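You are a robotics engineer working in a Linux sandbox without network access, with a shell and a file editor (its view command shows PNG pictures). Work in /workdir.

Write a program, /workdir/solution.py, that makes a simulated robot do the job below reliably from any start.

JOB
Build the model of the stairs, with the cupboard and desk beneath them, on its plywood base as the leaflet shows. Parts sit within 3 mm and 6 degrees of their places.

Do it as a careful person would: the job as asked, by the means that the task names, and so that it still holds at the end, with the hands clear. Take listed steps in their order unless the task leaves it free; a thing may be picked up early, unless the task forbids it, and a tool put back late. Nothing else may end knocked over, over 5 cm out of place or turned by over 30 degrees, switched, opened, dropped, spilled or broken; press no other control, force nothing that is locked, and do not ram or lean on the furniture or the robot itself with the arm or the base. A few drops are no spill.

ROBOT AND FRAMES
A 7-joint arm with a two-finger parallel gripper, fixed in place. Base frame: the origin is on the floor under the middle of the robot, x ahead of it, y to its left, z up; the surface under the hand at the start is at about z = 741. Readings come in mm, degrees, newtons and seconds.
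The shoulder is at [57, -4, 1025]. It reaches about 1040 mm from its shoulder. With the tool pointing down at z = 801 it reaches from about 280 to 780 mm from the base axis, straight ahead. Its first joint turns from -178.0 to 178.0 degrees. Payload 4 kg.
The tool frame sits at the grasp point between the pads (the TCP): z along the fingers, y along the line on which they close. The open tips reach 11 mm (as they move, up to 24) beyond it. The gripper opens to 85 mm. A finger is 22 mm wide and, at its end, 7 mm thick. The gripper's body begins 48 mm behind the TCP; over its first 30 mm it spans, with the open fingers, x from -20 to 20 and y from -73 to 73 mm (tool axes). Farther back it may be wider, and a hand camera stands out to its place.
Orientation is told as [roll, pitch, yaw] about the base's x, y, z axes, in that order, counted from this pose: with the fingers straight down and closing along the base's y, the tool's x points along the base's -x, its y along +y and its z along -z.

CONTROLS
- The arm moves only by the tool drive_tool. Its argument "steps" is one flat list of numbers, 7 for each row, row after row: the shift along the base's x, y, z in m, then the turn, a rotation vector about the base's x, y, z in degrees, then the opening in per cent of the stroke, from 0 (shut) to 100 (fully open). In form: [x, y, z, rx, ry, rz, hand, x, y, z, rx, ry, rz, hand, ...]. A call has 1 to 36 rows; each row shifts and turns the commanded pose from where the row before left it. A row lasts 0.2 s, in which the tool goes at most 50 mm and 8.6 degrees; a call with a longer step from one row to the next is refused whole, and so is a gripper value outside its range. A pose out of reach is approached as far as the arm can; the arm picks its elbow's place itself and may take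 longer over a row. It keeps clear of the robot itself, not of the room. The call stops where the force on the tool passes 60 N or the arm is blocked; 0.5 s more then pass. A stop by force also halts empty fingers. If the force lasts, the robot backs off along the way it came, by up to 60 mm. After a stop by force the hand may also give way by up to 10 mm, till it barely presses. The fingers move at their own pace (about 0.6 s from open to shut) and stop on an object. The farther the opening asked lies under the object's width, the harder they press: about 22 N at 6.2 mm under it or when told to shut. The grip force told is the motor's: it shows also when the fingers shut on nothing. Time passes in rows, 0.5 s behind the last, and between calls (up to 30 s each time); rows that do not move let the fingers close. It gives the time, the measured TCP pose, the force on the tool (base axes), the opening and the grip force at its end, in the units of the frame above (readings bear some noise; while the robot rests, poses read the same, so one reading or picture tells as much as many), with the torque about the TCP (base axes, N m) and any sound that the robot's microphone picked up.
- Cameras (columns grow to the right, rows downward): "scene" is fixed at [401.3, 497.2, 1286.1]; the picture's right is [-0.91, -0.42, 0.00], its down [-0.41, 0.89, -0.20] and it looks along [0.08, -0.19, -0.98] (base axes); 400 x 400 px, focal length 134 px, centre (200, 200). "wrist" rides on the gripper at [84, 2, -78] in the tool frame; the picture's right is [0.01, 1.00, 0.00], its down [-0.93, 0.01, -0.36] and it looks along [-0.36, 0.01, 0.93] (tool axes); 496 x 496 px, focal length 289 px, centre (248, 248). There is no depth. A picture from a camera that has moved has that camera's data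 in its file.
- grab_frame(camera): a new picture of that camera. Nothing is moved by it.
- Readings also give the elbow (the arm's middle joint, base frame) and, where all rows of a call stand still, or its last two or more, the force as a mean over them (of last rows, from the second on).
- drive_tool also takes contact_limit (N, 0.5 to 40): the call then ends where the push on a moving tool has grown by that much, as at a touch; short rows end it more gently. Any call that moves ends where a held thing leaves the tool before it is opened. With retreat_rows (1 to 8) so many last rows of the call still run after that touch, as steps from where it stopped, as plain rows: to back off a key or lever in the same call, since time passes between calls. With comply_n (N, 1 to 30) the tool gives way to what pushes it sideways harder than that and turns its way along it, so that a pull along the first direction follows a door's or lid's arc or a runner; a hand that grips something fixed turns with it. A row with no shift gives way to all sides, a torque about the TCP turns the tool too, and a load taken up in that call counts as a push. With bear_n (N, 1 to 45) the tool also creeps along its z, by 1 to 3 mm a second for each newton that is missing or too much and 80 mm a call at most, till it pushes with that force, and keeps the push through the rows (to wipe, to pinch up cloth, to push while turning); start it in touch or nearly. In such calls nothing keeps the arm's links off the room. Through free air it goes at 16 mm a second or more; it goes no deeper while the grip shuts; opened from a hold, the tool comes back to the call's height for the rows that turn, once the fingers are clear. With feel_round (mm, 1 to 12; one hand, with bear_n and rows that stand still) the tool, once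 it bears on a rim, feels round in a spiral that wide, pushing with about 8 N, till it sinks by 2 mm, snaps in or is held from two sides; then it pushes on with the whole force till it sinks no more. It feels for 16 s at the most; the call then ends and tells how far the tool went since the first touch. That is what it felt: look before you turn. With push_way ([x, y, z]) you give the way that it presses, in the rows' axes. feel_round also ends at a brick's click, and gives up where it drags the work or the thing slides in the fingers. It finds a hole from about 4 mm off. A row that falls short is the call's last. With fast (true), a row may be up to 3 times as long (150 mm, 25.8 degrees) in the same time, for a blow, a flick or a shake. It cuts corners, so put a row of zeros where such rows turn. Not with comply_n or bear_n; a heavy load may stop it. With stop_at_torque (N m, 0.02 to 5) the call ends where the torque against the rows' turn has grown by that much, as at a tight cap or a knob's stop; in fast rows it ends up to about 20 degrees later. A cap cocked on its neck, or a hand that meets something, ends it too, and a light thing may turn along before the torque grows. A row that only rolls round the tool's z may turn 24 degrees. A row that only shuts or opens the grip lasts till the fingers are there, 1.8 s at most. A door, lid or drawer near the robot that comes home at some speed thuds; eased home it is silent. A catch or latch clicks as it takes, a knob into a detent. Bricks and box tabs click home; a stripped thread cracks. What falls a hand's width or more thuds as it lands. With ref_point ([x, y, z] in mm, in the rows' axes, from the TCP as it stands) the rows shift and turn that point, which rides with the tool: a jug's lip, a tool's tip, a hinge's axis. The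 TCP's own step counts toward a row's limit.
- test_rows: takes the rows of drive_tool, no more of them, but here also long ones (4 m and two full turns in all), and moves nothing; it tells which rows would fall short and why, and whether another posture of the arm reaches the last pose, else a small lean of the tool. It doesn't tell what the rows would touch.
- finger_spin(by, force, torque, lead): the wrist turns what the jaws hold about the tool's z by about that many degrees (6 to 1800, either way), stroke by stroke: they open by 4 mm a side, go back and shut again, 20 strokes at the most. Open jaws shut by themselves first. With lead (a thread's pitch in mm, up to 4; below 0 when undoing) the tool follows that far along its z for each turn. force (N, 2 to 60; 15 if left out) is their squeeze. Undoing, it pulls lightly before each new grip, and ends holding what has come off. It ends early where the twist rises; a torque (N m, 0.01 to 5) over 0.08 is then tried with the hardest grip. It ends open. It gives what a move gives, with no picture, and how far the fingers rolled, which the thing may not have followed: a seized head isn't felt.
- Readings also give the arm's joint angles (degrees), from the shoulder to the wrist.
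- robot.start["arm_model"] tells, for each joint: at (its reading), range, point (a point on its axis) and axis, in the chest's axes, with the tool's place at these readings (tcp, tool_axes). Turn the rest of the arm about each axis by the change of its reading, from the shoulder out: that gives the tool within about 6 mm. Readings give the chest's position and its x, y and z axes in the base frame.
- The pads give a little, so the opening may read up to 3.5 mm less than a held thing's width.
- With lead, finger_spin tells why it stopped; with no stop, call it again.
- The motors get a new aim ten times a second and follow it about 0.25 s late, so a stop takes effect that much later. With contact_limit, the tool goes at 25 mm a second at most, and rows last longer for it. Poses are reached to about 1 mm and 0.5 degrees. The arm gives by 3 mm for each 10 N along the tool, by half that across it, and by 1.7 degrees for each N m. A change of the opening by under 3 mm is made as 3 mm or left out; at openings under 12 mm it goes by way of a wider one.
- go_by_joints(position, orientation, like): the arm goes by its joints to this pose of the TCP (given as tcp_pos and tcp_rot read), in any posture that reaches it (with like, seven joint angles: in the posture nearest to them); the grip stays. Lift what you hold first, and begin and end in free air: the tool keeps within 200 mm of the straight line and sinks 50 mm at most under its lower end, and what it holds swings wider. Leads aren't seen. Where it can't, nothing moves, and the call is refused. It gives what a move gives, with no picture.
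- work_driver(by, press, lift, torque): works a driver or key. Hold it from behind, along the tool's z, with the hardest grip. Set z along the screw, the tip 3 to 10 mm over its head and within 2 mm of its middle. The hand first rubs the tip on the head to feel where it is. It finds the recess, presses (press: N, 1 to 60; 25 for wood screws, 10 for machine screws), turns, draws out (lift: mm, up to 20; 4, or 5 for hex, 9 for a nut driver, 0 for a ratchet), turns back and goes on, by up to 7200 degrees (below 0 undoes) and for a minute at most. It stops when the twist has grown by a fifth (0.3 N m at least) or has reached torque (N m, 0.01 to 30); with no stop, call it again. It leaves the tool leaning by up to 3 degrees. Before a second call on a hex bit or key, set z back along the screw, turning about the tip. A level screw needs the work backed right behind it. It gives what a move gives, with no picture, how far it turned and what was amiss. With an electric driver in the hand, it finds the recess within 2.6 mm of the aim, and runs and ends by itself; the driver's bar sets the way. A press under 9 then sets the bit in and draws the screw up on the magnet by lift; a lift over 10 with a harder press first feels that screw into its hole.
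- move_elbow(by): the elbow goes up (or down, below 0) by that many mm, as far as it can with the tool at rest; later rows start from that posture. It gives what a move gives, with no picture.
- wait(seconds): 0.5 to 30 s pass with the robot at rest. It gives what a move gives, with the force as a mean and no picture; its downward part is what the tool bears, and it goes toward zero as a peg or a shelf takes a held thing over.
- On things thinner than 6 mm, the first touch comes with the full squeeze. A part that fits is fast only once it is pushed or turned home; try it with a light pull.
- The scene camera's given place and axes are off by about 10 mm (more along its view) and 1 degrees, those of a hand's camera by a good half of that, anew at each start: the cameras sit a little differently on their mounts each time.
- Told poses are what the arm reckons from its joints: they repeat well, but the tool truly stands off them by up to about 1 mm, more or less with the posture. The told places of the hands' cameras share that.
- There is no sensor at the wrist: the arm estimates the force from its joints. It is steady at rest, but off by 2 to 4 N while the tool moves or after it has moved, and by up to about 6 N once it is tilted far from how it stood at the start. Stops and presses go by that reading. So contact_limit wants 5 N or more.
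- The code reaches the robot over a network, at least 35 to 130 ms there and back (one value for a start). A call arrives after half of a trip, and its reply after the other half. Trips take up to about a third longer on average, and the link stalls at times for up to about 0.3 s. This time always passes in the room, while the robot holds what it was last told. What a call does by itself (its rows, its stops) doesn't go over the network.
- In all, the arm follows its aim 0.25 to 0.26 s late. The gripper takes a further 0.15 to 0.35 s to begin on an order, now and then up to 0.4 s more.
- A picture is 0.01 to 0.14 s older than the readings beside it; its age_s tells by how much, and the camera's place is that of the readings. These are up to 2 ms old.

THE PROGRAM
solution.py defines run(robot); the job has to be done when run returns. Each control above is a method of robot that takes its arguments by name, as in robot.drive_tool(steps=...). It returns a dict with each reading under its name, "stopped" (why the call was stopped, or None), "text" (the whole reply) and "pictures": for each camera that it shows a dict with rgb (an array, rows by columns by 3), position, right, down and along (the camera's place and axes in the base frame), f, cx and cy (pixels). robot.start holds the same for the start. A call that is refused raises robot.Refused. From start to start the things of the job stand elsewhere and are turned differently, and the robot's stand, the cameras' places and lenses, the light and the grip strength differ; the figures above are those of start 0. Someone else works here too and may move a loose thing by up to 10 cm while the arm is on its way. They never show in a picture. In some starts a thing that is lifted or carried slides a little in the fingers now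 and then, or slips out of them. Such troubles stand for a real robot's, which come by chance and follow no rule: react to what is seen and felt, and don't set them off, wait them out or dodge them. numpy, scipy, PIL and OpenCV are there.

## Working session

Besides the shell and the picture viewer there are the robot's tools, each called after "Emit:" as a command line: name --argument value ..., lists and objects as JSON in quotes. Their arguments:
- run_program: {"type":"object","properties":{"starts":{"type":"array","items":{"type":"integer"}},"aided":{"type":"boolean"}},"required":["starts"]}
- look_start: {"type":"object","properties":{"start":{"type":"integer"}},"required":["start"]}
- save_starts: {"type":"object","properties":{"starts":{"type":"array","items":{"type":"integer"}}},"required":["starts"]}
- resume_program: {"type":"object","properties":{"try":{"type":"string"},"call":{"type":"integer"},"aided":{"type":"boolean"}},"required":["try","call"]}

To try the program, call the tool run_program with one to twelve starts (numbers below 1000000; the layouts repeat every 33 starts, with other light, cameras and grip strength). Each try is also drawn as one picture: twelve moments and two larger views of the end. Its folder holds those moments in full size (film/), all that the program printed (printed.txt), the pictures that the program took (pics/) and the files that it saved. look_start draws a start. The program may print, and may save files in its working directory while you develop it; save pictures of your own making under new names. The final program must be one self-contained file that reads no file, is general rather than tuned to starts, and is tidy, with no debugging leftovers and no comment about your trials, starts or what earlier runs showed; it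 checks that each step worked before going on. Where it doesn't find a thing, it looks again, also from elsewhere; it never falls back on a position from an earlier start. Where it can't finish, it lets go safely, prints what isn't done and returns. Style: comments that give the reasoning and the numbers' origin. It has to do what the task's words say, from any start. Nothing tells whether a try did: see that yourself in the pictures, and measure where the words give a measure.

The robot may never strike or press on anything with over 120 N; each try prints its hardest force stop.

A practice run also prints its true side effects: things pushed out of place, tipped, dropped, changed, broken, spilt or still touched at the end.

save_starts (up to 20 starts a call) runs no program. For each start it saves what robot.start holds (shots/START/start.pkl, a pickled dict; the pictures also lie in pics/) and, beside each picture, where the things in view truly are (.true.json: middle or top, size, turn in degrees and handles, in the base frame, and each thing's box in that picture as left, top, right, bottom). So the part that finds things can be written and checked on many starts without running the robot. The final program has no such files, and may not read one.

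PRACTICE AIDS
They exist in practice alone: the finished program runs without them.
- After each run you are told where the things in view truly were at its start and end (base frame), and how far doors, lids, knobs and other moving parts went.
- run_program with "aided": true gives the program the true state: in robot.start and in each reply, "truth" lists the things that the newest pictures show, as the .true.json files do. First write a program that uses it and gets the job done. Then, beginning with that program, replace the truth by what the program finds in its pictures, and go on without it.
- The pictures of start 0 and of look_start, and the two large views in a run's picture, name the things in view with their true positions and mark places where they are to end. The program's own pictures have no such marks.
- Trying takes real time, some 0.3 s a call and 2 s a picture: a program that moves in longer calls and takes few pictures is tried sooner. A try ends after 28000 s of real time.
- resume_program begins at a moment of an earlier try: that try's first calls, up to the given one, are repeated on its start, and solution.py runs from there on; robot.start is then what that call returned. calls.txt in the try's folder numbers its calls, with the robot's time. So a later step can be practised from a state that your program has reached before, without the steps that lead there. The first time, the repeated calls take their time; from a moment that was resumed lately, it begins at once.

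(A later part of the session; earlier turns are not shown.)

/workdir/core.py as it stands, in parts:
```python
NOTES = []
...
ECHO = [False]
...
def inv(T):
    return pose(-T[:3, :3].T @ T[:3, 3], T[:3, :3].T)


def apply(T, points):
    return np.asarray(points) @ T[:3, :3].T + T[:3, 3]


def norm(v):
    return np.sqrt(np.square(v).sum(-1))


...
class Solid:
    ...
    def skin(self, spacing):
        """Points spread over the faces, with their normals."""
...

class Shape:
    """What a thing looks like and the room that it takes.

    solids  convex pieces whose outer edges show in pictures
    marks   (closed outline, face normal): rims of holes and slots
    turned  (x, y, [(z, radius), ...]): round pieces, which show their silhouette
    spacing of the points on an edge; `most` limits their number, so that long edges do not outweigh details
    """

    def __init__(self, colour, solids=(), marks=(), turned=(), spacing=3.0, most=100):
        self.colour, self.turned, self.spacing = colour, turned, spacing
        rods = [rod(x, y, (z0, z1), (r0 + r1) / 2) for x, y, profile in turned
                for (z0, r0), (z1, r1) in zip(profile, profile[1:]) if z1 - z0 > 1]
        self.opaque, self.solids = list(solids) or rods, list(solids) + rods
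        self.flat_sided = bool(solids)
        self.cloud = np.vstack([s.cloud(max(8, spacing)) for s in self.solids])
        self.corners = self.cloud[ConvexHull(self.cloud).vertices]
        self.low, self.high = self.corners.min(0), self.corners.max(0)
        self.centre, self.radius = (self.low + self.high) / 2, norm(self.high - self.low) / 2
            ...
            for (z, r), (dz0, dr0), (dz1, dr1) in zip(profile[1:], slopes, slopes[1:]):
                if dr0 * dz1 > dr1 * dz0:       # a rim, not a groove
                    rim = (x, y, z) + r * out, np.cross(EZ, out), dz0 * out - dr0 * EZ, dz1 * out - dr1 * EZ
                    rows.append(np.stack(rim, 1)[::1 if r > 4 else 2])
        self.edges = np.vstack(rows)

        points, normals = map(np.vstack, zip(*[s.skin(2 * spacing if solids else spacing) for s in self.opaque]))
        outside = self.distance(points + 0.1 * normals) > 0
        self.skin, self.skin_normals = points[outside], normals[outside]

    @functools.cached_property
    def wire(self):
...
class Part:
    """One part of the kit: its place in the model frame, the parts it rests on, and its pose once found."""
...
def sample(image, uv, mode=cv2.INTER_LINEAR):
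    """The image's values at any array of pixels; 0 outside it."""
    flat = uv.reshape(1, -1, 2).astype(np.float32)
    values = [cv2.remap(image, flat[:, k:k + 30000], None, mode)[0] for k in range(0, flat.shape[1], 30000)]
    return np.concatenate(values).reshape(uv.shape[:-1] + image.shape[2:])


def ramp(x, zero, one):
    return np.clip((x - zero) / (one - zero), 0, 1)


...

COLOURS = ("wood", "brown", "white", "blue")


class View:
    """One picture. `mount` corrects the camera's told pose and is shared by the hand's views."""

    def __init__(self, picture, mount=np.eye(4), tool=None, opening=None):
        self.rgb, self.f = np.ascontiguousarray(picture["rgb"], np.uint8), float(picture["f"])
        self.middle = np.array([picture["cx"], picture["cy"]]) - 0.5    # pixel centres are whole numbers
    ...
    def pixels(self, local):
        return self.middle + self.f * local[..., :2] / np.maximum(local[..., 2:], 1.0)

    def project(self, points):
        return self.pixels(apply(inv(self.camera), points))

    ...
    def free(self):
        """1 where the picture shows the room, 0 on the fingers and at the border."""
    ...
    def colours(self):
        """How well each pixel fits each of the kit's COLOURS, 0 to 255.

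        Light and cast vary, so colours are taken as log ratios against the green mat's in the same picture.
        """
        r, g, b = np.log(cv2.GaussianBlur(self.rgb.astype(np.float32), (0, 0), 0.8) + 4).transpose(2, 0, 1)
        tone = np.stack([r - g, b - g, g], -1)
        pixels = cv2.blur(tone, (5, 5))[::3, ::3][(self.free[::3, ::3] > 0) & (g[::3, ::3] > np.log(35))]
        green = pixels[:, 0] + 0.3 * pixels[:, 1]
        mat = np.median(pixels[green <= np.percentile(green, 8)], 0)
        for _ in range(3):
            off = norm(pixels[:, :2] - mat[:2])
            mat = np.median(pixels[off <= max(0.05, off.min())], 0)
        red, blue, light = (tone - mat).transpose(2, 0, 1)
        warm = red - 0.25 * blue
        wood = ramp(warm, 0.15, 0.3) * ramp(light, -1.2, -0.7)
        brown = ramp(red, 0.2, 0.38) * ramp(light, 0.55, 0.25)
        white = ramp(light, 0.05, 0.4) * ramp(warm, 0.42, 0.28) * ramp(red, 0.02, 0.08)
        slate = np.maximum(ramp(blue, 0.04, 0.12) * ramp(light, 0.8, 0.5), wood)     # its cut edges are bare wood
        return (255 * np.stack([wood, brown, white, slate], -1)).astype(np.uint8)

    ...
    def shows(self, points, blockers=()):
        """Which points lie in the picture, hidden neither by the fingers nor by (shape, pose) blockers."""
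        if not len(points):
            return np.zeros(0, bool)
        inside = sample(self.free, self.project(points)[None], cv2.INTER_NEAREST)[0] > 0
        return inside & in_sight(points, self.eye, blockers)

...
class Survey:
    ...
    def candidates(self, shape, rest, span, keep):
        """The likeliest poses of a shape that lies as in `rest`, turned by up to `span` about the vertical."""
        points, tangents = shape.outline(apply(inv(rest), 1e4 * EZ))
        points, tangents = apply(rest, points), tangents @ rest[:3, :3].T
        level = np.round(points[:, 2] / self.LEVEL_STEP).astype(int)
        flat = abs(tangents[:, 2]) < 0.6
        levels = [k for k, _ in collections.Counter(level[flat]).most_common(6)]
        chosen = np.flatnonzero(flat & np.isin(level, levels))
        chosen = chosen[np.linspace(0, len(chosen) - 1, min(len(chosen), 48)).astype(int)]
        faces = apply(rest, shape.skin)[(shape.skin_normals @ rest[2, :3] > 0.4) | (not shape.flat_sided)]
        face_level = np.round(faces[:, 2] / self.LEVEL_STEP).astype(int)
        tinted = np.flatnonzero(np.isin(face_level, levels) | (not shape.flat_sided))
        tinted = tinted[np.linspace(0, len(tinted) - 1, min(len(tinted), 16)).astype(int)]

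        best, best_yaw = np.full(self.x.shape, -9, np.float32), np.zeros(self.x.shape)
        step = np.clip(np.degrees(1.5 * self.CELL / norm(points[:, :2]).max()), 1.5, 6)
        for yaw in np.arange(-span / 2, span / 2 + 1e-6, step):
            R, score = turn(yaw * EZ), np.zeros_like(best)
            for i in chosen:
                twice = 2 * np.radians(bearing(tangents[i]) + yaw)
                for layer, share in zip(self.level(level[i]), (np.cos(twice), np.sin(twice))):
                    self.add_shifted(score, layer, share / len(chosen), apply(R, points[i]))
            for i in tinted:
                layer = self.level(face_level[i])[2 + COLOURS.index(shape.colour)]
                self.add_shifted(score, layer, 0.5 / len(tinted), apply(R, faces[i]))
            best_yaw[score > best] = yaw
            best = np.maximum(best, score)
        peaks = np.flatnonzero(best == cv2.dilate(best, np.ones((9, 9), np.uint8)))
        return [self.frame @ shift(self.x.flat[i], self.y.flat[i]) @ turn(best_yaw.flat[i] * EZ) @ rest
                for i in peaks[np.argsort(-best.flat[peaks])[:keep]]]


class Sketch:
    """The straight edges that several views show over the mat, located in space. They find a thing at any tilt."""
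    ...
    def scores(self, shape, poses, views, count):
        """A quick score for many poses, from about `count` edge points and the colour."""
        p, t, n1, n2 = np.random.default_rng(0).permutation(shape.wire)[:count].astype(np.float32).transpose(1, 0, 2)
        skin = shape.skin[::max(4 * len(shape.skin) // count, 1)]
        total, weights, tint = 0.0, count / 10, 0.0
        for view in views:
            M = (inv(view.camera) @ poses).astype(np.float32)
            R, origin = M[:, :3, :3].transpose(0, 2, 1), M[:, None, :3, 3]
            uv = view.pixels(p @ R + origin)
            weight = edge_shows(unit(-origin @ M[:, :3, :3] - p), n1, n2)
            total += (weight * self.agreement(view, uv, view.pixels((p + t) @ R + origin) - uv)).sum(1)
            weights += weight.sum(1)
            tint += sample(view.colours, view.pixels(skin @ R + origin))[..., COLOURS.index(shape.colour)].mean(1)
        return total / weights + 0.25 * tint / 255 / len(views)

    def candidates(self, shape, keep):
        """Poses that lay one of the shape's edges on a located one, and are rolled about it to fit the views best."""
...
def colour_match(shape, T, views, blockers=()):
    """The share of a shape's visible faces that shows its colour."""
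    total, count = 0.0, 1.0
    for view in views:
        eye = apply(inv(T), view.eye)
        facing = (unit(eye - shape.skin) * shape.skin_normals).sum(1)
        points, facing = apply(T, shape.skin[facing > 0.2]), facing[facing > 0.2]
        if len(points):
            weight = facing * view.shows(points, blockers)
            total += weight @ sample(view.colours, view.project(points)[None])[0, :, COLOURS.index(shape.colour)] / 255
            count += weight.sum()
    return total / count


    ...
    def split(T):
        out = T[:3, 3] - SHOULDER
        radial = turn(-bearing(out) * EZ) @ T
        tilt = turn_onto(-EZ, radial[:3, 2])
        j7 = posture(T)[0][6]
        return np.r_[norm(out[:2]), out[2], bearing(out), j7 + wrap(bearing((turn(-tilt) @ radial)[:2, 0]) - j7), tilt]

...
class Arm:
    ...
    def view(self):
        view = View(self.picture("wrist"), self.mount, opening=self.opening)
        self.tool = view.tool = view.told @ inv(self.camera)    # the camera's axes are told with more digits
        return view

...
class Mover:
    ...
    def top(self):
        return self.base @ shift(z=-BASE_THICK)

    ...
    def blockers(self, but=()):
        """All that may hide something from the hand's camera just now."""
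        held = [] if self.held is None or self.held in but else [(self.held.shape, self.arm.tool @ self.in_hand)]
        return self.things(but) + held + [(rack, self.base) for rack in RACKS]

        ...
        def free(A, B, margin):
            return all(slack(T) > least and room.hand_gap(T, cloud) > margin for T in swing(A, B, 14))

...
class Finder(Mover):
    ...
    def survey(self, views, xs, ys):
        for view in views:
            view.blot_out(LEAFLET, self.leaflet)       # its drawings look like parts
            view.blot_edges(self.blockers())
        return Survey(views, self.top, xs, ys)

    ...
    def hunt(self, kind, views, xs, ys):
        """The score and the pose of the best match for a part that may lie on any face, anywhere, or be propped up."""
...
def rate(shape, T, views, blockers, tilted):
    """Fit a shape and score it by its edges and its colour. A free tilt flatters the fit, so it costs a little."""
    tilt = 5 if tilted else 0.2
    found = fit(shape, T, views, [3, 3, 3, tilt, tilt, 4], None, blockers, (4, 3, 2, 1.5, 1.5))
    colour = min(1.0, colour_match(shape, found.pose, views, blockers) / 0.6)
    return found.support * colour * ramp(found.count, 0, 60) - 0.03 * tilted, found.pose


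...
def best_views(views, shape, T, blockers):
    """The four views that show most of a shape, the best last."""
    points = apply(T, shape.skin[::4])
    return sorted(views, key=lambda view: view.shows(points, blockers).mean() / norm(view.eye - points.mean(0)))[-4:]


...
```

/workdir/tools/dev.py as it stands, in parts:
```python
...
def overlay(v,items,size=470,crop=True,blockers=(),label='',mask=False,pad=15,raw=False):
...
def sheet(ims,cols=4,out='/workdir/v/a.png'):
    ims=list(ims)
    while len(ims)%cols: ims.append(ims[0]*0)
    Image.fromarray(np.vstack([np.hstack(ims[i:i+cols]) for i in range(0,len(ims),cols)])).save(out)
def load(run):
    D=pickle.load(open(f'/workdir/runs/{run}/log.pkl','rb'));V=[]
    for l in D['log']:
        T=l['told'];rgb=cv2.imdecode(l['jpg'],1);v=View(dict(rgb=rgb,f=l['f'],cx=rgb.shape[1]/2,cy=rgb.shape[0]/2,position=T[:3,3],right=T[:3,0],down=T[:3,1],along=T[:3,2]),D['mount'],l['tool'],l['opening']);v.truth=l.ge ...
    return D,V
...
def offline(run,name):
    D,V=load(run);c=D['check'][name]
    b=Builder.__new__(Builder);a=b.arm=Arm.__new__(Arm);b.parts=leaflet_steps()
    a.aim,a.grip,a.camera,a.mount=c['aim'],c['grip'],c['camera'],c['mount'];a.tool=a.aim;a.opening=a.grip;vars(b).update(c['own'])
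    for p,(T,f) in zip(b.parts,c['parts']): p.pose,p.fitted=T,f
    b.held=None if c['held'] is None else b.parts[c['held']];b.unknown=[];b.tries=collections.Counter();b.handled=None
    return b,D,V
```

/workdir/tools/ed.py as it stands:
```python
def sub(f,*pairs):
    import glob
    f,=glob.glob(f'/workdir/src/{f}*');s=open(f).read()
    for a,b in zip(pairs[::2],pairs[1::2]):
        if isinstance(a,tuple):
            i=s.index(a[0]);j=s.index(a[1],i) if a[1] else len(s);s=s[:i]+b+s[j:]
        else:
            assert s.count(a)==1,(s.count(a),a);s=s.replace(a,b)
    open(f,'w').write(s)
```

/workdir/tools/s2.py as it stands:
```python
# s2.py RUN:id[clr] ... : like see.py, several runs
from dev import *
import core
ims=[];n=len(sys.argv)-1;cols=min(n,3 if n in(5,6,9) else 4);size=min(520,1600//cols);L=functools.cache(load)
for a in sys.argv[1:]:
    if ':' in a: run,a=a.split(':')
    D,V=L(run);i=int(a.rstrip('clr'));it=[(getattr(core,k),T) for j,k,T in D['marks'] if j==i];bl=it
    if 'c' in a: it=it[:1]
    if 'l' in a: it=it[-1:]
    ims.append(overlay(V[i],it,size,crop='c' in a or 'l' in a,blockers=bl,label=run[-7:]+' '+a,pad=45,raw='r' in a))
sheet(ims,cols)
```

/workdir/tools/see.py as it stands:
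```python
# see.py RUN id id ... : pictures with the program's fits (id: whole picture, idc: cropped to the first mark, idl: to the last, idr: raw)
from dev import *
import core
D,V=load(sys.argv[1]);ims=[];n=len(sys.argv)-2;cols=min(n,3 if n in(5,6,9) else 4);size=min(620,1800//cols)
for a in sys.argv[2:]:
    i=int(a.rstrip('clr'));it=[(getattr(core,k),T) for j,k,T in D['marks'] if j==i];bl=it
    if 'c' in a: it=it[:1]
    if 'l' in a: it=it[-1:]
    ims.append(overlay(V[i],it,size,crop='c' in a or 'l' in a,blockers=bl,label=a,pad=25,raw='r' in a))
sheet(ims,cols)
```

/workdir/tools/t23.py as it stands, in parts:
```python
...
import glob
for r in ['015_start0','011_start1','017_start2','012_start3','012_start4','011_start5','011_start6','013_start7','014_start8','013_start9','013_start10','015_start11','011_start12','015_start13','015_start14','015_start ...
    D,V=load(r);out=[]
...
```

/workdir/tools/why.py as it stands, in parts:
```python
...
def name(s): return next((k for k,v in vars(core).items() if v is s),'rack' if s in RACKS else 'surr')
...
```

```bash
cd /workdir; for r in runs/01[5-7]*; do echo "$r: $(grep -E "^ hunt|== check" $r/notes.txt | awk '/== check/{c=$3} /hunt/{gsub(/[\[\],]/,""); n=0; for(i=2;i<=NF;i++) if($i ~ /^[0-9]+$/) n++; printf "%s@%s+%d=%s ", c,$2,n,$(2+n)}')"; done
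```

```text
runs/015_start0: 3t2@41+3=0.85 3t2@44+3=0.85 18t2@145+3=0.54 18t2@148+3=0.48 18t4@152+3=0.54 18t4@155+3=0.47 18t6@159+3=0.49 18t6@162+3=0.48 18t8@166+3=0.54 18t8@169+3=0.48 18t10@173+3=0.49 18t10@176+3=0.48 18t12@180+3=0.53 18t12@183+3=0.56 
runs/015_start10: 3t1@40+3=0.76 3t1@43+3=0.80 3t1@51+3=0.71 3t1@54+3=0.74 3t1@58+3=0.68 3t1@61+3=0.76 3t1@65+3=0.71 3t1@68+3=0.74 3t1@72+3=0.71 3t1@75+3=0.76 3t1@79+3=0.72 3t1@82+3=0.77 3t1@86+3=0.71 3t1@89+3=0.67 3t9@94+3=0.69 3t9@97+3=0.77 3t9@101+3=0.71 3t9@104+3=0.68 3t9@108+3=0.71 3t9@111+3=0.75 3t9@115+3=0.70 3t9@118+3=0.66 
runs/015_start11: 11@89+3=0.73 11@92+3=0.83 11t2@96+3=0.71 11t2@99+3=0.83 11t4@105+3=0.75 11t4@108+3=0.77 18t2@165+3=0.59 18t2@168+3=0.57 
runs/015_start13: 0t1@20+3=0.86 0t1@23+3=0.82 18t2@142+3=0.53 18t2@145+3=0.68 
runs/015_start14: 3t1@39+3=0.85 3t1@42+3=0.88 7t1@72+3=0.88 7t1@75+3=0.81 7t3@85+3=0.83 7t3@88+3=0.84 7t5@95+3=0.79 7t5@98+3=0.84 7t11@105+3=0.79 7t11@108+3=0.84 
runs/015_start15: 3@38+3=0.77 3@41+3=0.80 14t1@113+3=0.80 14t1@116+3=0.85 14t3@127+3=0.65 14t3@130+3=0.69 14t5@137+3=0.66 14t5@140+3=0.67 14t7@147+3=0.66 14t7@150+3=0.68 14t9@157+3=0.64 14t9@160+3=0.68 15t1@169+3=0.82 15t1@172+3=0.83 15t7@179+3=0.81 15t7@182+3=0.85 
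runs/015_start2: 7t1@68+3=0.77 7t1@71+3=0.75 7t3@78+3=0.73 7t3@81+3=0.74 7t9@88+3=0.74 7t9@91+3=0.75 
runs/015_start8: 0t1@22+3=0.23 0t1@22+17=0.17 0t1@22+17=0.17 0t2@39+14=0.33 0t2@53+3=0.24 0t2@39+17=0.13 0t7@56+14=0.34 0t7@70+3=0.23 0t7@56+17=0.15 
runs/016_start14: @0+3=0.84 @3+3=0.84 
runs/017_start10: 0t1@22+3=0.70 0t1@25+3=0.74 1t1@45+3=0.33 1t1@48+3=0.33 1t1@45+20=0.37 1t1@65+3=0.40 1t1@45+23=0.29 4t1@71+3=0.20 4t1@71+17=0.23 4t1@71+17=0.23 5t1@91+3=0.86 5t1@94+3=0.85 5t4@106+3=0.85 5t4@109+3=0.83 5t6@113+3=0.86 5t6@116+3=0.84 5t8@120+3=0.86 5t8@123+3=0.83 5t10@127+3=0.86 5t10@130+3=0.83 
runs/017_start16: 2t1@34+3=0.80 2t1@37+3=0.83 4t1@59+3=0.25 4t1@59+17=0.19 4t1@59+17=0.19 
runs/017_start17: 0t1@22+3=0.80 0t1@25+3=0.82 3t1@53+3=0.45 3t1@56+3=0.57 3t4@66+3=0.49 3t4@69+3=0.63 3t6@77+3=0.52 3t6@80+3=0.56 4t1@90+3=0.85 4t1@93+3=0.83 6t1@117+3=0.79 6t1@120+3=0.84 6t3@124+3=0.78 6t3@127+3=0.83 6t5@131+3=0.79 6t5@134+3=0.84 6t7@138+3=0.80 6t7@141+3=0.84 6t9@145+3=0.79 6t9@148+3=0.84 9t1@167+3=0.85 9t1@170+3=0.89 10t2@190+3=0.83 10t2@193+3=0.87 11t1@205+3=0.82 11t1@208+3=0.82 12t1@224+3=0.84 12t1@227+3=0.92 13t1@243+3=0.85 13t1@246+3=0.88 14@260+3=0.86 14@263+3=0.88 14@267+3=0.86 14@270+3=0.87 14@274+3=0.85 14@277+3=0.88 14@281+3=0.85 14@284+3=0.88 14@288+3=0.85 14@291+3=0.88 14@295+3=0.86 14@298+3=0.88 14@302+3=0.86 14@305+3=0.87 14@309+3=0.85 14@312+3=0.88 14@316+3=0.86 14@319+3=0.88 14@323+3=0.86 14@326+3=0.87 14@330+3=0.86 14@333+3=0.87 15@337+3=0.85 15@340+3=0.88 15@344+3=0.85 15@347+3=0.87 15@351+3=0.85 15@354+3=0.87 15@358+3=0.85 15@361+3=0.87 15@365+3=0.85 15@368+3=0.87 15@372+3=0.85 15@375+3=0.87 15@379+3=0.85 15@382+3=0.87 15@386+3=0.85 15@389+3=0.87 15@393+3=0.85 15@396+3=0.88 15@400+3=0.84 15@403+3=0.87 15@407+3=0.85 15@410+3=0.87 
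runs/017_start18: @19+14=0.50 @33+3=0.72 @36+14=0.33 @52+14=0.33 @66+3=0.36 @52+17=0.44 @69+14=0.33 @83+3=0.38 @69+17=0.45 4t1@95+3=0.80 4t1@98+3=0.72 5t1@104+3=0.76 5t1@107+3=0.74 
runs/017_start19: 0t1@22+3=0.73 0t1@25+3=0.78 0t3@29+3=0.74 0t3@32+3=0.70 2@48+3=0.91 2@51+3=0.93 2@55+3=0.88 2@58+3=0.94 2t3@61+3=0.89 2t3@64+3=0.94 2t5@67+3=0.89 2t5@70+3=0.94 2t7@73+3=0.89 2t7@76+3=0.94 2t9@79+3=0.89 2t9@82+3=0.94 7t1@106+3=0.87 7t1@109+3=0.90 9t1@131+3=0.80 9t1@134+3=0.81 10t1@150+3=0.43 10t1@153+3=0.38 10t1@150+20=0.77 10t1@170+3=0.43 12t1@180+3=0.81 12t1@183+3=0.81 13t1@199+3=0.84 13t1@202+3=0.87 14t1@217+3=0.87 14t1@220+3=0.86 14t3@227+3=0.80 14t3@230+3=0.80 
runs/017_start2: 7t1@71+3=0.76 7t1@74+3=0.73 12t1@114+3=0.86 12t1@117+3=0.87 16t1@145+3=0.57 16t1@148+3=0.63 17@162+3=0.66 17@165+3=0.63 
```

```bash
cd /workdir/tools; sed -i "s/'012_start3'/'011_start3'/" t23.py; timeout 500 python3 t23.py 2>&1 | tail -22
```

```text
015_start0 6 [0.03 0.15] [0.02 0.09] [-0.7  0. ]
011_start1 5 [0.08 0.19] [0.11 0.21] [-0.22  0.01]
017_start2 6 [0.12 0.14] [0.17 0.2 ] [-0.39  0.04]
Traceback (most recent call last):
  File "/workdir/tools/t23.py", line 5, in <module>
    D,V=load(r);out=[]
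        ~~~~^^^
  File "/workdir/tools/dev.py", line 29, in load
    D=pickle.load(open(f'/workdir/runs/{run}/log.pkl','rb'));V=[]
EOFError: Ran out of input
```

```bash
cd /workdir/tools; python3 s2.py 017_start10:71r 72r 73r 017_start16:59r 60r 61r 017_start19:170r 171r 172r 017_start10:45r 46r 47r
```

```text
(no output)
```

View /workdir/v/a.png

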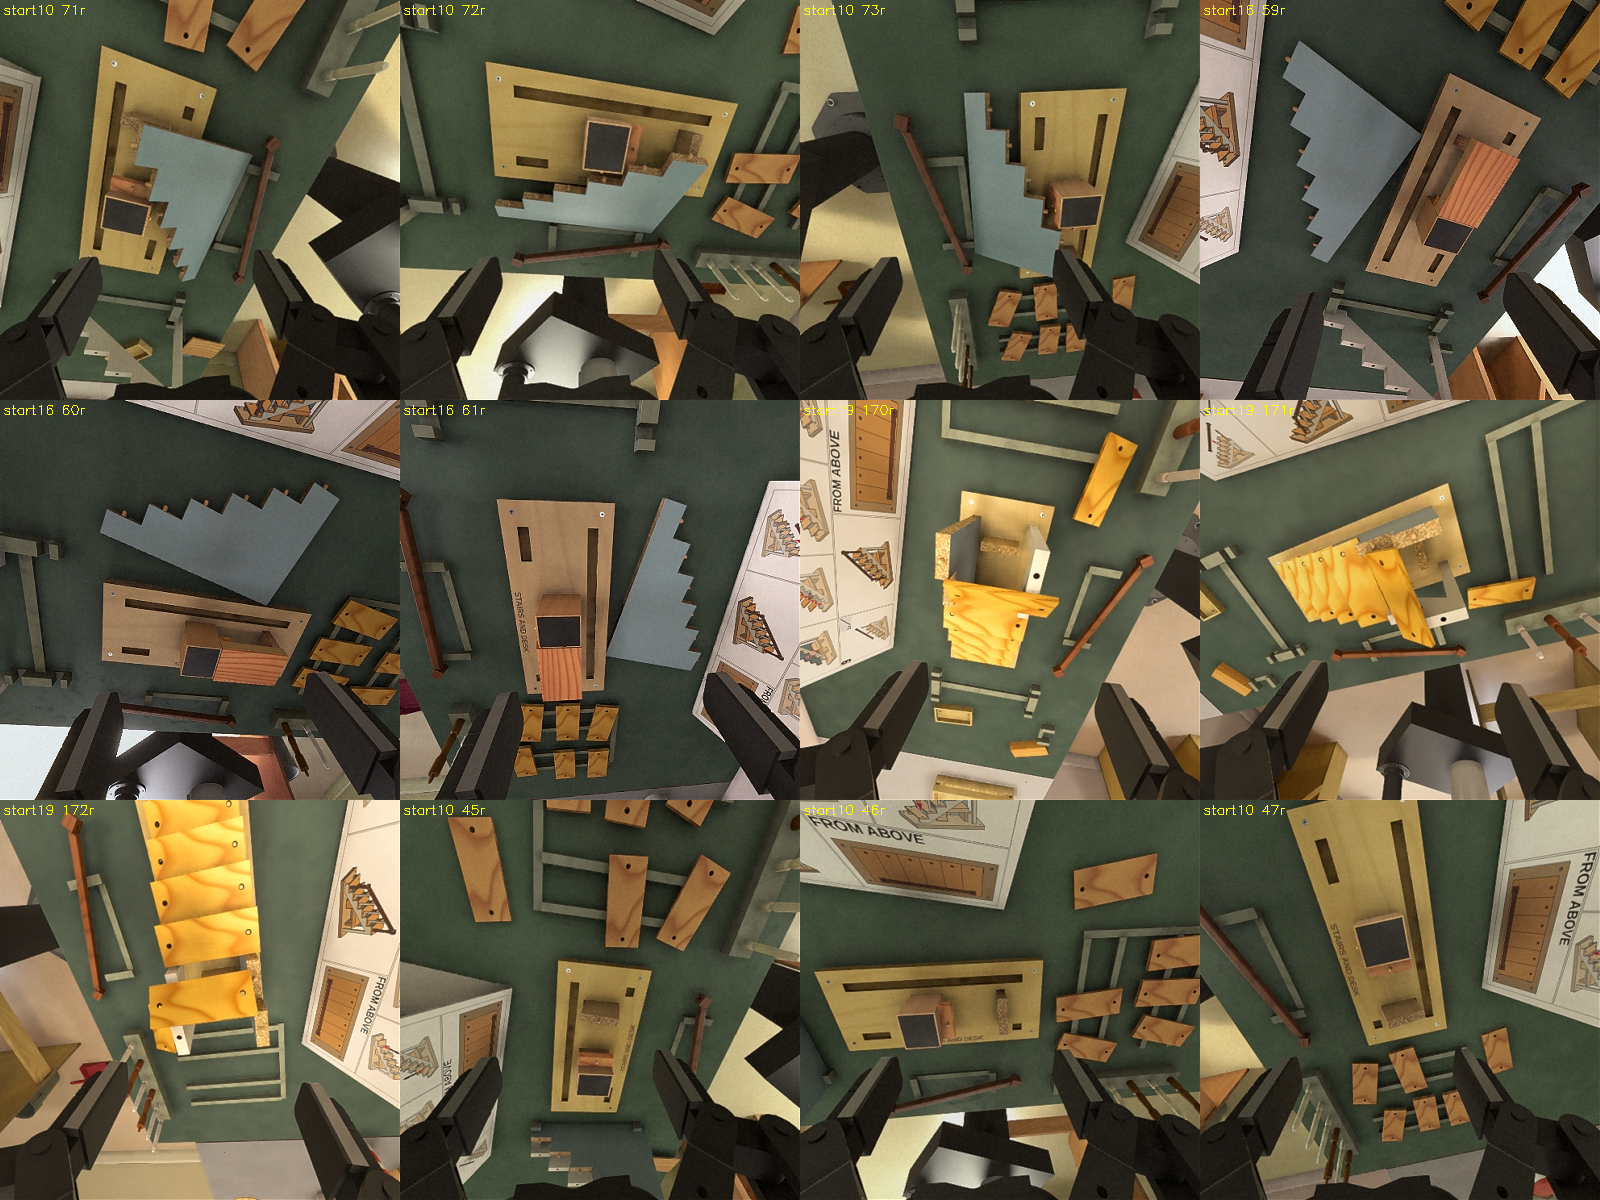

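```bash
cd /workdir/tools; python3 - <<'E'
import re
s=open('t23.py').read()
s=s.replace("    D,V=load(r);out=[]","    try: D,V=load(r);out=[]\n    except Exception: print(r,'bad');continue")
open('t23.py','w').write(s)
E
timeout 500 python3 t23.py 2>&1 | tail -22
python3 - <<'E'
from dev import *
def tone_of(v):
    rr,g,b=np.log(cv2.GaussianBlur(v.rgb.astype(np.float32),(0,0),.8)+4).transpose(2,0,1);tone=np.stack([rr-g,b-g,g],-1)
    px=cv2.blur(tone,(5,5))[::3,::3][(v.free[::3,::3]>0)&(g[::3,::3]>np.log(35))];gr=px[:,0]+.3*px[:,1];mat=np.median(px[gr<=np.percentile(gr,8)],0)
    for _ in range(3): off=norm(px[:,:2]-mat[:2]);mat=np.median(px[off<=max(.05,off.min())],0)
    return tone-mat
for r,i,x,y in (('017_start10',71,200,180),('017_start10',72,250,205),('017_start10',73,195,210),('017_start16',59,150,130),('017_start16',60,250,140),('017_start16',61,260,200)):
    D,V=load(r);t=tone_of(V[i]);x,y=int(x*1.24),int(y*1.24);print(r,i,np.median(t[y-8:y+8,x-8:x+8].reshape(-1,3),0),V[i].colours[y,x])
E
```

```text
015_start0 6 [0.03 0.15] [0.02 0.09] [-0.7  0. ]
011_start1 5 [0.08 0.19] [0.11 0.21] [-0.22  0.01]
017_start2 6 [0.12 0.14] [0.17 0.2 ] [-0.39  0.04]
012_start4 bad
011_start5 2 [0.07 0.17] [0.05 0.13] [-0.39  0.03]
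011_start6 2 [0.04 0.19] [0.12 0.18] [-0.16 -0.11]
013_start7 5 [0.14 0.16] [0.14 0.16] [-0.1   0.16]
013_start9 5 [0.08 0.14] [0.09 0.15] [-0.33 -0.09]
013_start10 38 [0.05 0.05] [0.14 0.16] [-0.05 -0.01]
015_start11 6 [0.14 0.34] [0.03 0.12] [-0.48  0.02]
011_start12 5 [0.09 0.14] [0.14 0.18] [-0.28  0.01]
015_start13 2 [0.   0.08] [0.19 0.2 ] [-0.49 -0.09]
015_start14 19 [0.08 0.1 ] [0.17 0.19] [0.01 0.09]
015_start15 7 [0.06 0.14] [0.1  0.17] [-0.48 -0.13]
017_start16 28 [0.32 0.36] [-0.17 -0.12] [0.11 0.66]
017_start17 17 [0.06 0.13] [0.15 0.24] [-0.24  0.56]
017_start18 6 [0.05 0.08] [0.22 0.22] [0.49 0.55]
017_start19 31 [0.08 0.25] [-0.31  0.11] [-0.2   0.05]
017_start10 71 [0.05 0.2  0.56] [  0   0  83 202]
017_start10 72 [0.05 0.2  0.51] [  0   0  30 244]
017_start10 73 [0.03 0.22 0.6 ] [  0   0  85 177]
017_start16 59 [0.05 0.15 0.6 ] [  0   0 119 195]
017_start16 60 [0.04 0.15 0.6 ] [  0   0  74 174]
017_start16 61 [0.04 0.15 0.66] [ 0  0 63 96]
```

```bash
cd /workdir/tools; python3 - <<'E'
from ed import sub
sub('10','''class Shape:
    """What a thing looks like and the room that it takes.

    solids ''','''COLOURS = ("wood", "brown", "white", "blue")


class Shape:
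    """What a thing looks like and the room that it takes.

    colour  one of the COLOURS; a blue board's cut edges are bare wood
    solids ''',
'self.colour, self.turned, self.spacing = colour, turned, spacing','self.turned, self.spacing = turned, spacing',
'''        self.skin, self.skin_normals = points[outside], normals[outside]
''','''        self.skin, self.skin_normals = points[outside], normals[outside]
        self.skin_colours = np.where((colour == "blue") & (abs(normals[outside, 1]) < 0.5), 0, COLOURS.index(colour))
''')
sub('30','''COLOURS = ("wood", "brown", "white", "blue")


''','',
'''slate = np.maximum(ramp(blue, 0.04, 0.12) * ramp(light, 0.8, 0.5), wood)     # its cut edges are bare wood''',
'''slate = ramp(blue + 0.3 * red, 0.03, 0.11) * ramp(blue, -0.02, 0.03) * ramp(light, 1.1, 0.8)''')
sub('40','''        faces = apply(rest, shape.skin)[(shape.skin_normals @ rest[2, :3] > 0.4) | (not shape.flat_sided)]
        face_level = np.round(faces[:, 2] / self.LEVEL_STEP).astype(int)
        tinted = np.flatnonzero(np.isin(face_level, levels) | (not shape.flat_sided))
''','''        faces = apply(rest, shape.skin)
        face_level = np.round(faces[:, 2] / self.LEVEL_STEP).astype(int)
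        upward = shape.skin_normals @ rest[2, :3] > 0.4
        tinted = np.flatnonzero(upward & np.isin(face_level, levels) | (not shape.flat_sided))
''','[2 + COLOURS.index(shape.colour)]','[2 + shape.skin_colours[i]]',
'''        skin = shape.skin[::max(4 * len(shape.skin) // count, 1)]
''','''        skin = np.arange(0, len(shape.skin), max(4 * len(shape.skin) // count, 1))
''','''            tint += sample(view.colours, view.pixels(skin @ R + origin))[..., COLOURS.index(shape.colour)].mean(1)
''','''            colours = sample(view.colours, view.pixels(shape.skin[skin] @ R + origin))
            tint += colours[:, range(len(skin)), shape.skin_colours[skin]].mean(1)
''',
('        points, facing = apply(T, shape.skin[facing > 0.2])','    return total / count'),
'''        front = np.flatnonzero(facing > 0.2)
        if len(front):
            points = apply(T, shape.skin[front])
            weight, colours = facing[front] * view.shows(points, blockers), sample(view.colours, view.project(points))
            total += weight @ colours[range(len(front)), shape.skin_colours[front]] / 255
            count += weight.sum()
''')
E
cat > hb.py <<'E'
# hb.py [case numbers] : offline hunt benchmark against the truth
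from dev import *
import core
ECHO[0]=bool(os.environ.get('V'))
CASES='''017_start10:4t1:71 017_start16:4t1:59 017_start19:10t1:150 017_start19:10t1:170 017_start10:1t1:45 017_start17:3t1:53 017_start17:3t4:66 017_start2:16t1:145 015_start0:18t2:145 015_start13:18t2:142
015_start0:3t2:41 015_start10:3t1:40 015_start11:18t2:165 015_start13:0t1:20 015_start14:3t1:39 015_start14:7t1:72 015_start14:7t3:85 015_start15:14t1:113 015_start15:14t3:127 015_start15:15t1:169 015_start2:7t1:68 015_start2:7t3:78
017_start10:0t1:22 017_start10:5t1:91 017_start16:2t1:34 017_start17:0t1:22 017_start17:4t1:90 017_start17:6t1:117 017_start17:9t1:167 017_start17:11t1:205 017_start18:4t1:95 017_start18:5t1:104 017_start19:0t1:22 017_start19:9t1:131 017_start19:14t1:217 017_start19:14t3:227 017_start2:7t1:71 017_start2:12t1:114'''.split()
def case(a,n=3):
    run,k,i=a.split(':');b,D,V=offline(run,k);p=b.parts[int(k.split('t')[0].split('r')[0])];views=V[int(i):int(i)+n]
    tr={tuple(t['centre']):t for v in views for t in v.truth if t['name'].split()[-1]==p.kind.name.split()[-1] and (p.kind.name in t['name'])}
    like=[q for q in b.parts if q.kind is p.kind and q.pose is not None];c=views[0].camera;s=apply(inv(b.top),c[:3,3]+(b.top[2,3]-c[2,3])/c[2,2]*c[:3,2])
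    t=max(tr.values(),key=lambda t:min([norm(apply(q.pose,q.shape.centre)-t['centre']) for q in like if q is not p],default=0))
    last=p.pose;p.pose=None;p.fitted=False
    return b,p,views,s,t
if __name__=='__main__':
    ims=[]
    for n in [int(a) for a in sys.argv[1:]] or range(len(CASES)):
        b,p,views,s,t=case(CASES[n]);t0=time.time()
        sc,T=b.hunt(p,views,(s[0]-220,s[0]+220),(s[1]-220,s[1]+220));dt=time.time()-t0
        out=f"{n} {CASES[n]} {p.kind.name} {sc:.2f} {dt:.0f}s tilt {t.get('tilt')}"
        if T is not None:
            z=apply(T,p.shape.corners)[:,2];out+=f" off {norm(apply(T,p.shape.centre)-t['centre']):.1f} z {z.min()-t['foot_top_z'][0]:.0f},{z.max()-t['foot_top_z'][1]:.0f}"
            ims+=[overlay(v,[(p.shape,T)],260,label=f'{n}',blockers=b.blockers(),pad=30) for v in best_views(views,p.shape,T,b.blockers())[-2:]]
            if os.environ.get('F'): p.pose=T;q=Part(p.kind,(0,0,0));q.place=p.place;out+=' false %.2f'%b.hunt(q,views,(s[0]-220,s[0]+220),(s[1]-220,s[1]+220))[0]
        print(out,*[l for l in NOTES if l.startswith(' stage')],flush=True);NOTES.clear()
    sheet(ims,6)
E
python3 - <<'E'
from hb import *
ims=[]
for n in (0,1,2,3,4,5,7,8):
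    b,p,views,s,t=case(CASES[n]);b.survey(views,(0,1),(0,1));t0=time.time();S=Sketch(views,b.top);t1=time.time();C=S.candidates(p.shape,12);t2=time.time()
    print(n,p.kind.name,t['tilt'],np.round(apply(inv(b.top),t['centre'])),len(S.edges),'%.1f %.1f'%(t1-t0,t2-t1),*['%.0f/%.2f'%(norm(apply(T,p.shape.centre)-t['centre']),rate(p.shape,T,views,b.blockers(),True)[0]) for T in C])
    v=views[1];im=v.rgb.copy()
    for k,(e,_) in enumerate(S.edges[:30]):
        uv=v.project(e).round().astype(int);cv2.line(im,tuple(uv[0]),tuple(uv[1]),(0,255,255) if k<10 else (255,0,255),1)
    ims.append(cv2.resize(im,(400,400),interpolation=cv2.INTER_AREA))
sheet(ims,4)
E
```

```text
0 wall string 61 [-28. -61.  45.] 140 1.5 1.7 2/0.70 2/0.70 2/0.70 1/0.70 3/0.70 0/0.70 4/0.70 1/0.70 3/0.70 2/0.70 2/0.70 2/0.70
1 wall string 90 [-18. 174.   7.] 132 1.6 1.1 2/0.80 1/0.80 2/0.80 3/0.80 2/0.80 4/0.80 3/0.80 1/0.80 1/0.80 166/0.33 166/0.32 203/0.29
2 tread 0 [-102.    1.   41.] 139 1.7 0.8 205/0.68 205/0.76 205/0.76 206/0.76 206/0.76 205/0.76 206/0.76 205/0.76 205/0.76 188/0.50 185/0.51 219/0.43
3 tread 0 [-102.    1.   41.] 139 0.9 0.7 204/0.67 204/0.67 204/0.67 204/0.67 204/0.67 204/0.67 229/0.51 206/0.49 229/0.52 205/0.67 229/0.52 205/0.67
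4 desk leg 10 [89.  2. 41.] 126 1.6 0.6 134/0.14 137/0.19 137/0.19 176/0.16 207/0.16 181/0.20 179/0.22 212/0.15 215/0.18 205/0.16 209/0.18 185/0.15
5 desk lid 2 [57. -2. 69.] 130 1.7 0.9 7/0.37 21/0.51 20/0.51 22/0.47 24/0.51 22/0.53 8/0.40 14/0.51 20/0.48 23/0.55 20/0.50 26/0.50
7 newel post 90 [ 143. -155.    7.] 133 1.4 0.4 2/0.51 2/0.52 7/0.42 90/0.36 90/0.29 85/0.41 179/0.07 182/0.06 176/0.08 217/0.02 218/0.02 220/0.02Traceback (most recent call last):
  File "<stdin>", line 4, in <module>
  File "/workdir/tools/hb.py", line 12, in case
    t=max(tr.values(),key=lambda t:min([norm(apply(q.pose,q.shape.centre)-t['centre']) for q in like if q is not p],default=0))
ValueError: max() iterable argument is empty
```

```bash
cd /workdir/tools; python3 - <<'E'
s=open('hb.py').read()
s=s.replace("    t=max(tr.values(),key=lambda t:min([norm(apply(q.pose,q.shape.centre)-t['centre']) for q in like if q is not p],default=0))\n",
"""    far=lambda t:min([norm(apply(q.pose,q.shape.centre)-t['centre']) for q in like if q is not p],default=99)
    t=max(tr.values(),key=far,default=None)
    if t is None or far(t)<7: t=dict(centre=np.full(3,np.nan),foot_top_z=[np.nan]*2,tilt=None)
""")
open('hb.py','w').write(s)
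E
python3 - <<'E'
from hb import *
ims=[]
for n in (0,2,4,5,7,8,9,17,18,19,21,22):
    b,p,views,s,t=case(CASES[n]);b.survey(views,(0,1),(0,1));t0=time.time();S=Sketch(views,b.top);t1=time.time();C=S.candidates(p.shape,12);t2=time.time()
    print(n,p.kind.name,t['tilt'],np.round(apply(inv(b.top),t['centre'])),len(S.edges),'%.1f %.1f'%(t1-t0,t2-t1),*['%.0f/%.2f'%(norm(apply(T,p.shape.centre)-t['centre']),rate(p.shape,T,views,b.blockers(),True)[0]) for T in C])
    v=views[1];im=v.rgb.copy()
    for k,(e,_) in enumerate(S.edges[:30]):
        uv=v.project(e).round().astype(int);cv2.line(im,tuple(uv[0]),tuple(uv[1]),(0,255,255) if k<10 else (255,0,255),1)
    ims.append(cv2.resize(im,(400,400),interpolation=cv2.INTER_AREA))
sheet(ims,4)
E
```

```text
0 wall string 61 [-28. -61.  45.] 140 1.5 1.6 2/0.70 2/0.70 2/0.70 1/0.70 3/0.70 0/0.70 4/0.70 1/0.70 3/0.70 2/0.70 2/0.70 2/0.70
2 tread None [nan nan nan] 139 1.6 0.7 nan/0.68 nan/0.76 nan/0.76 nan/0.76 nan/0.76 nan/0.76 nan/0.76 nan/0.76 nan/0.76 nan/0.50 nan/0.51 nan/0.43
4 desk leg 10 [89.  2. 41.] 126 1.5 0.6 134/0.14 137/0.19 137/0.19 176/0.16 207/0.16 181/0.20 179/0.22 212/0.15 215/0.18 205/0.16 209/0.18 185/0.15
5 desk lid 2 [57. -2. 69.] 130 1.7 0.8 7/0.37 21/0.51 20/0.51 22/0.47 24/0.51 22/0.53 8/0.40 14/0.51 20/0.48 23/0.55 20/0.50 26/0.50
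7 newel post 90 [ 143. -155.    7.] 133 1.5 0.4 2/0.51 2/0.52 7/0.42 90/0.36 90/0.29 85/0.41 179/0.07 182/0.06 176/0.08 217/0.02 218/0.02 220/0.02
8 handrail None [nan nan nan] 92 1.0 0.7 nan/0.48 nan/0.48 nan/0.49 nan/0.34 nan/0.27 nan/0.48 nan/0.23 nan/0.22 nan/0.21 nan/0.28 nan/0.24 nan/0.18
9 handrail 33 [300. -17.  15.] 123 1.5 0.9 4/0.33 2/0.60 2/0.60 3/0.60 4/0.34 3/0.32 2/0.32 4/0.34 3/0.31 44/0.20 43/0.08 42/0.07
17 baluster 91 [199.   1.   6.] 128 1.5 0.3 1/0.77 2/0.77 2/0.77 2/0.77 3/0.77 5/0.77 2/0.77 2/0.54 4/0.52 208/0.14 208/0.10 208/0.08
18 baluster 0 [ 287. -180.   53.] 110 1.1 0.2 202/0.36 203/0.43 202/0.46 154/0.19 153/0.19 153/0.18 80/0.15 81/0.15 83/0.14 163/0.13 165/0.12 164/0.12
19 baluster 91 [199.   1.   6.] 112 1.2 0.4 2/0.79 3/0.79 0/0.79 3/0.79 4/0.79 3/0.79 13/0.43 15/0.44 14/0.20 214/0.14 215/0.16 217/0.19
21 tread 30 [-98.  -1.  57.] 135 1.7 0.8 1/0.71 1/0.71 3/0.73 157/0.51 173/0.37 157/0.52 172/0.38 157/0.55 19/0.39 144/0.47 167/0.35 172/0.33
22 cupboard 65 [-173.  -10.   34.] 128 1.4 0.8 1/0.67 9/0.52 1/0.66 8/0.52 1/0.67 6/0.51 1/0.67 11/0.52 7/0.52 11/0.52 7/0.51 6/0.40
```

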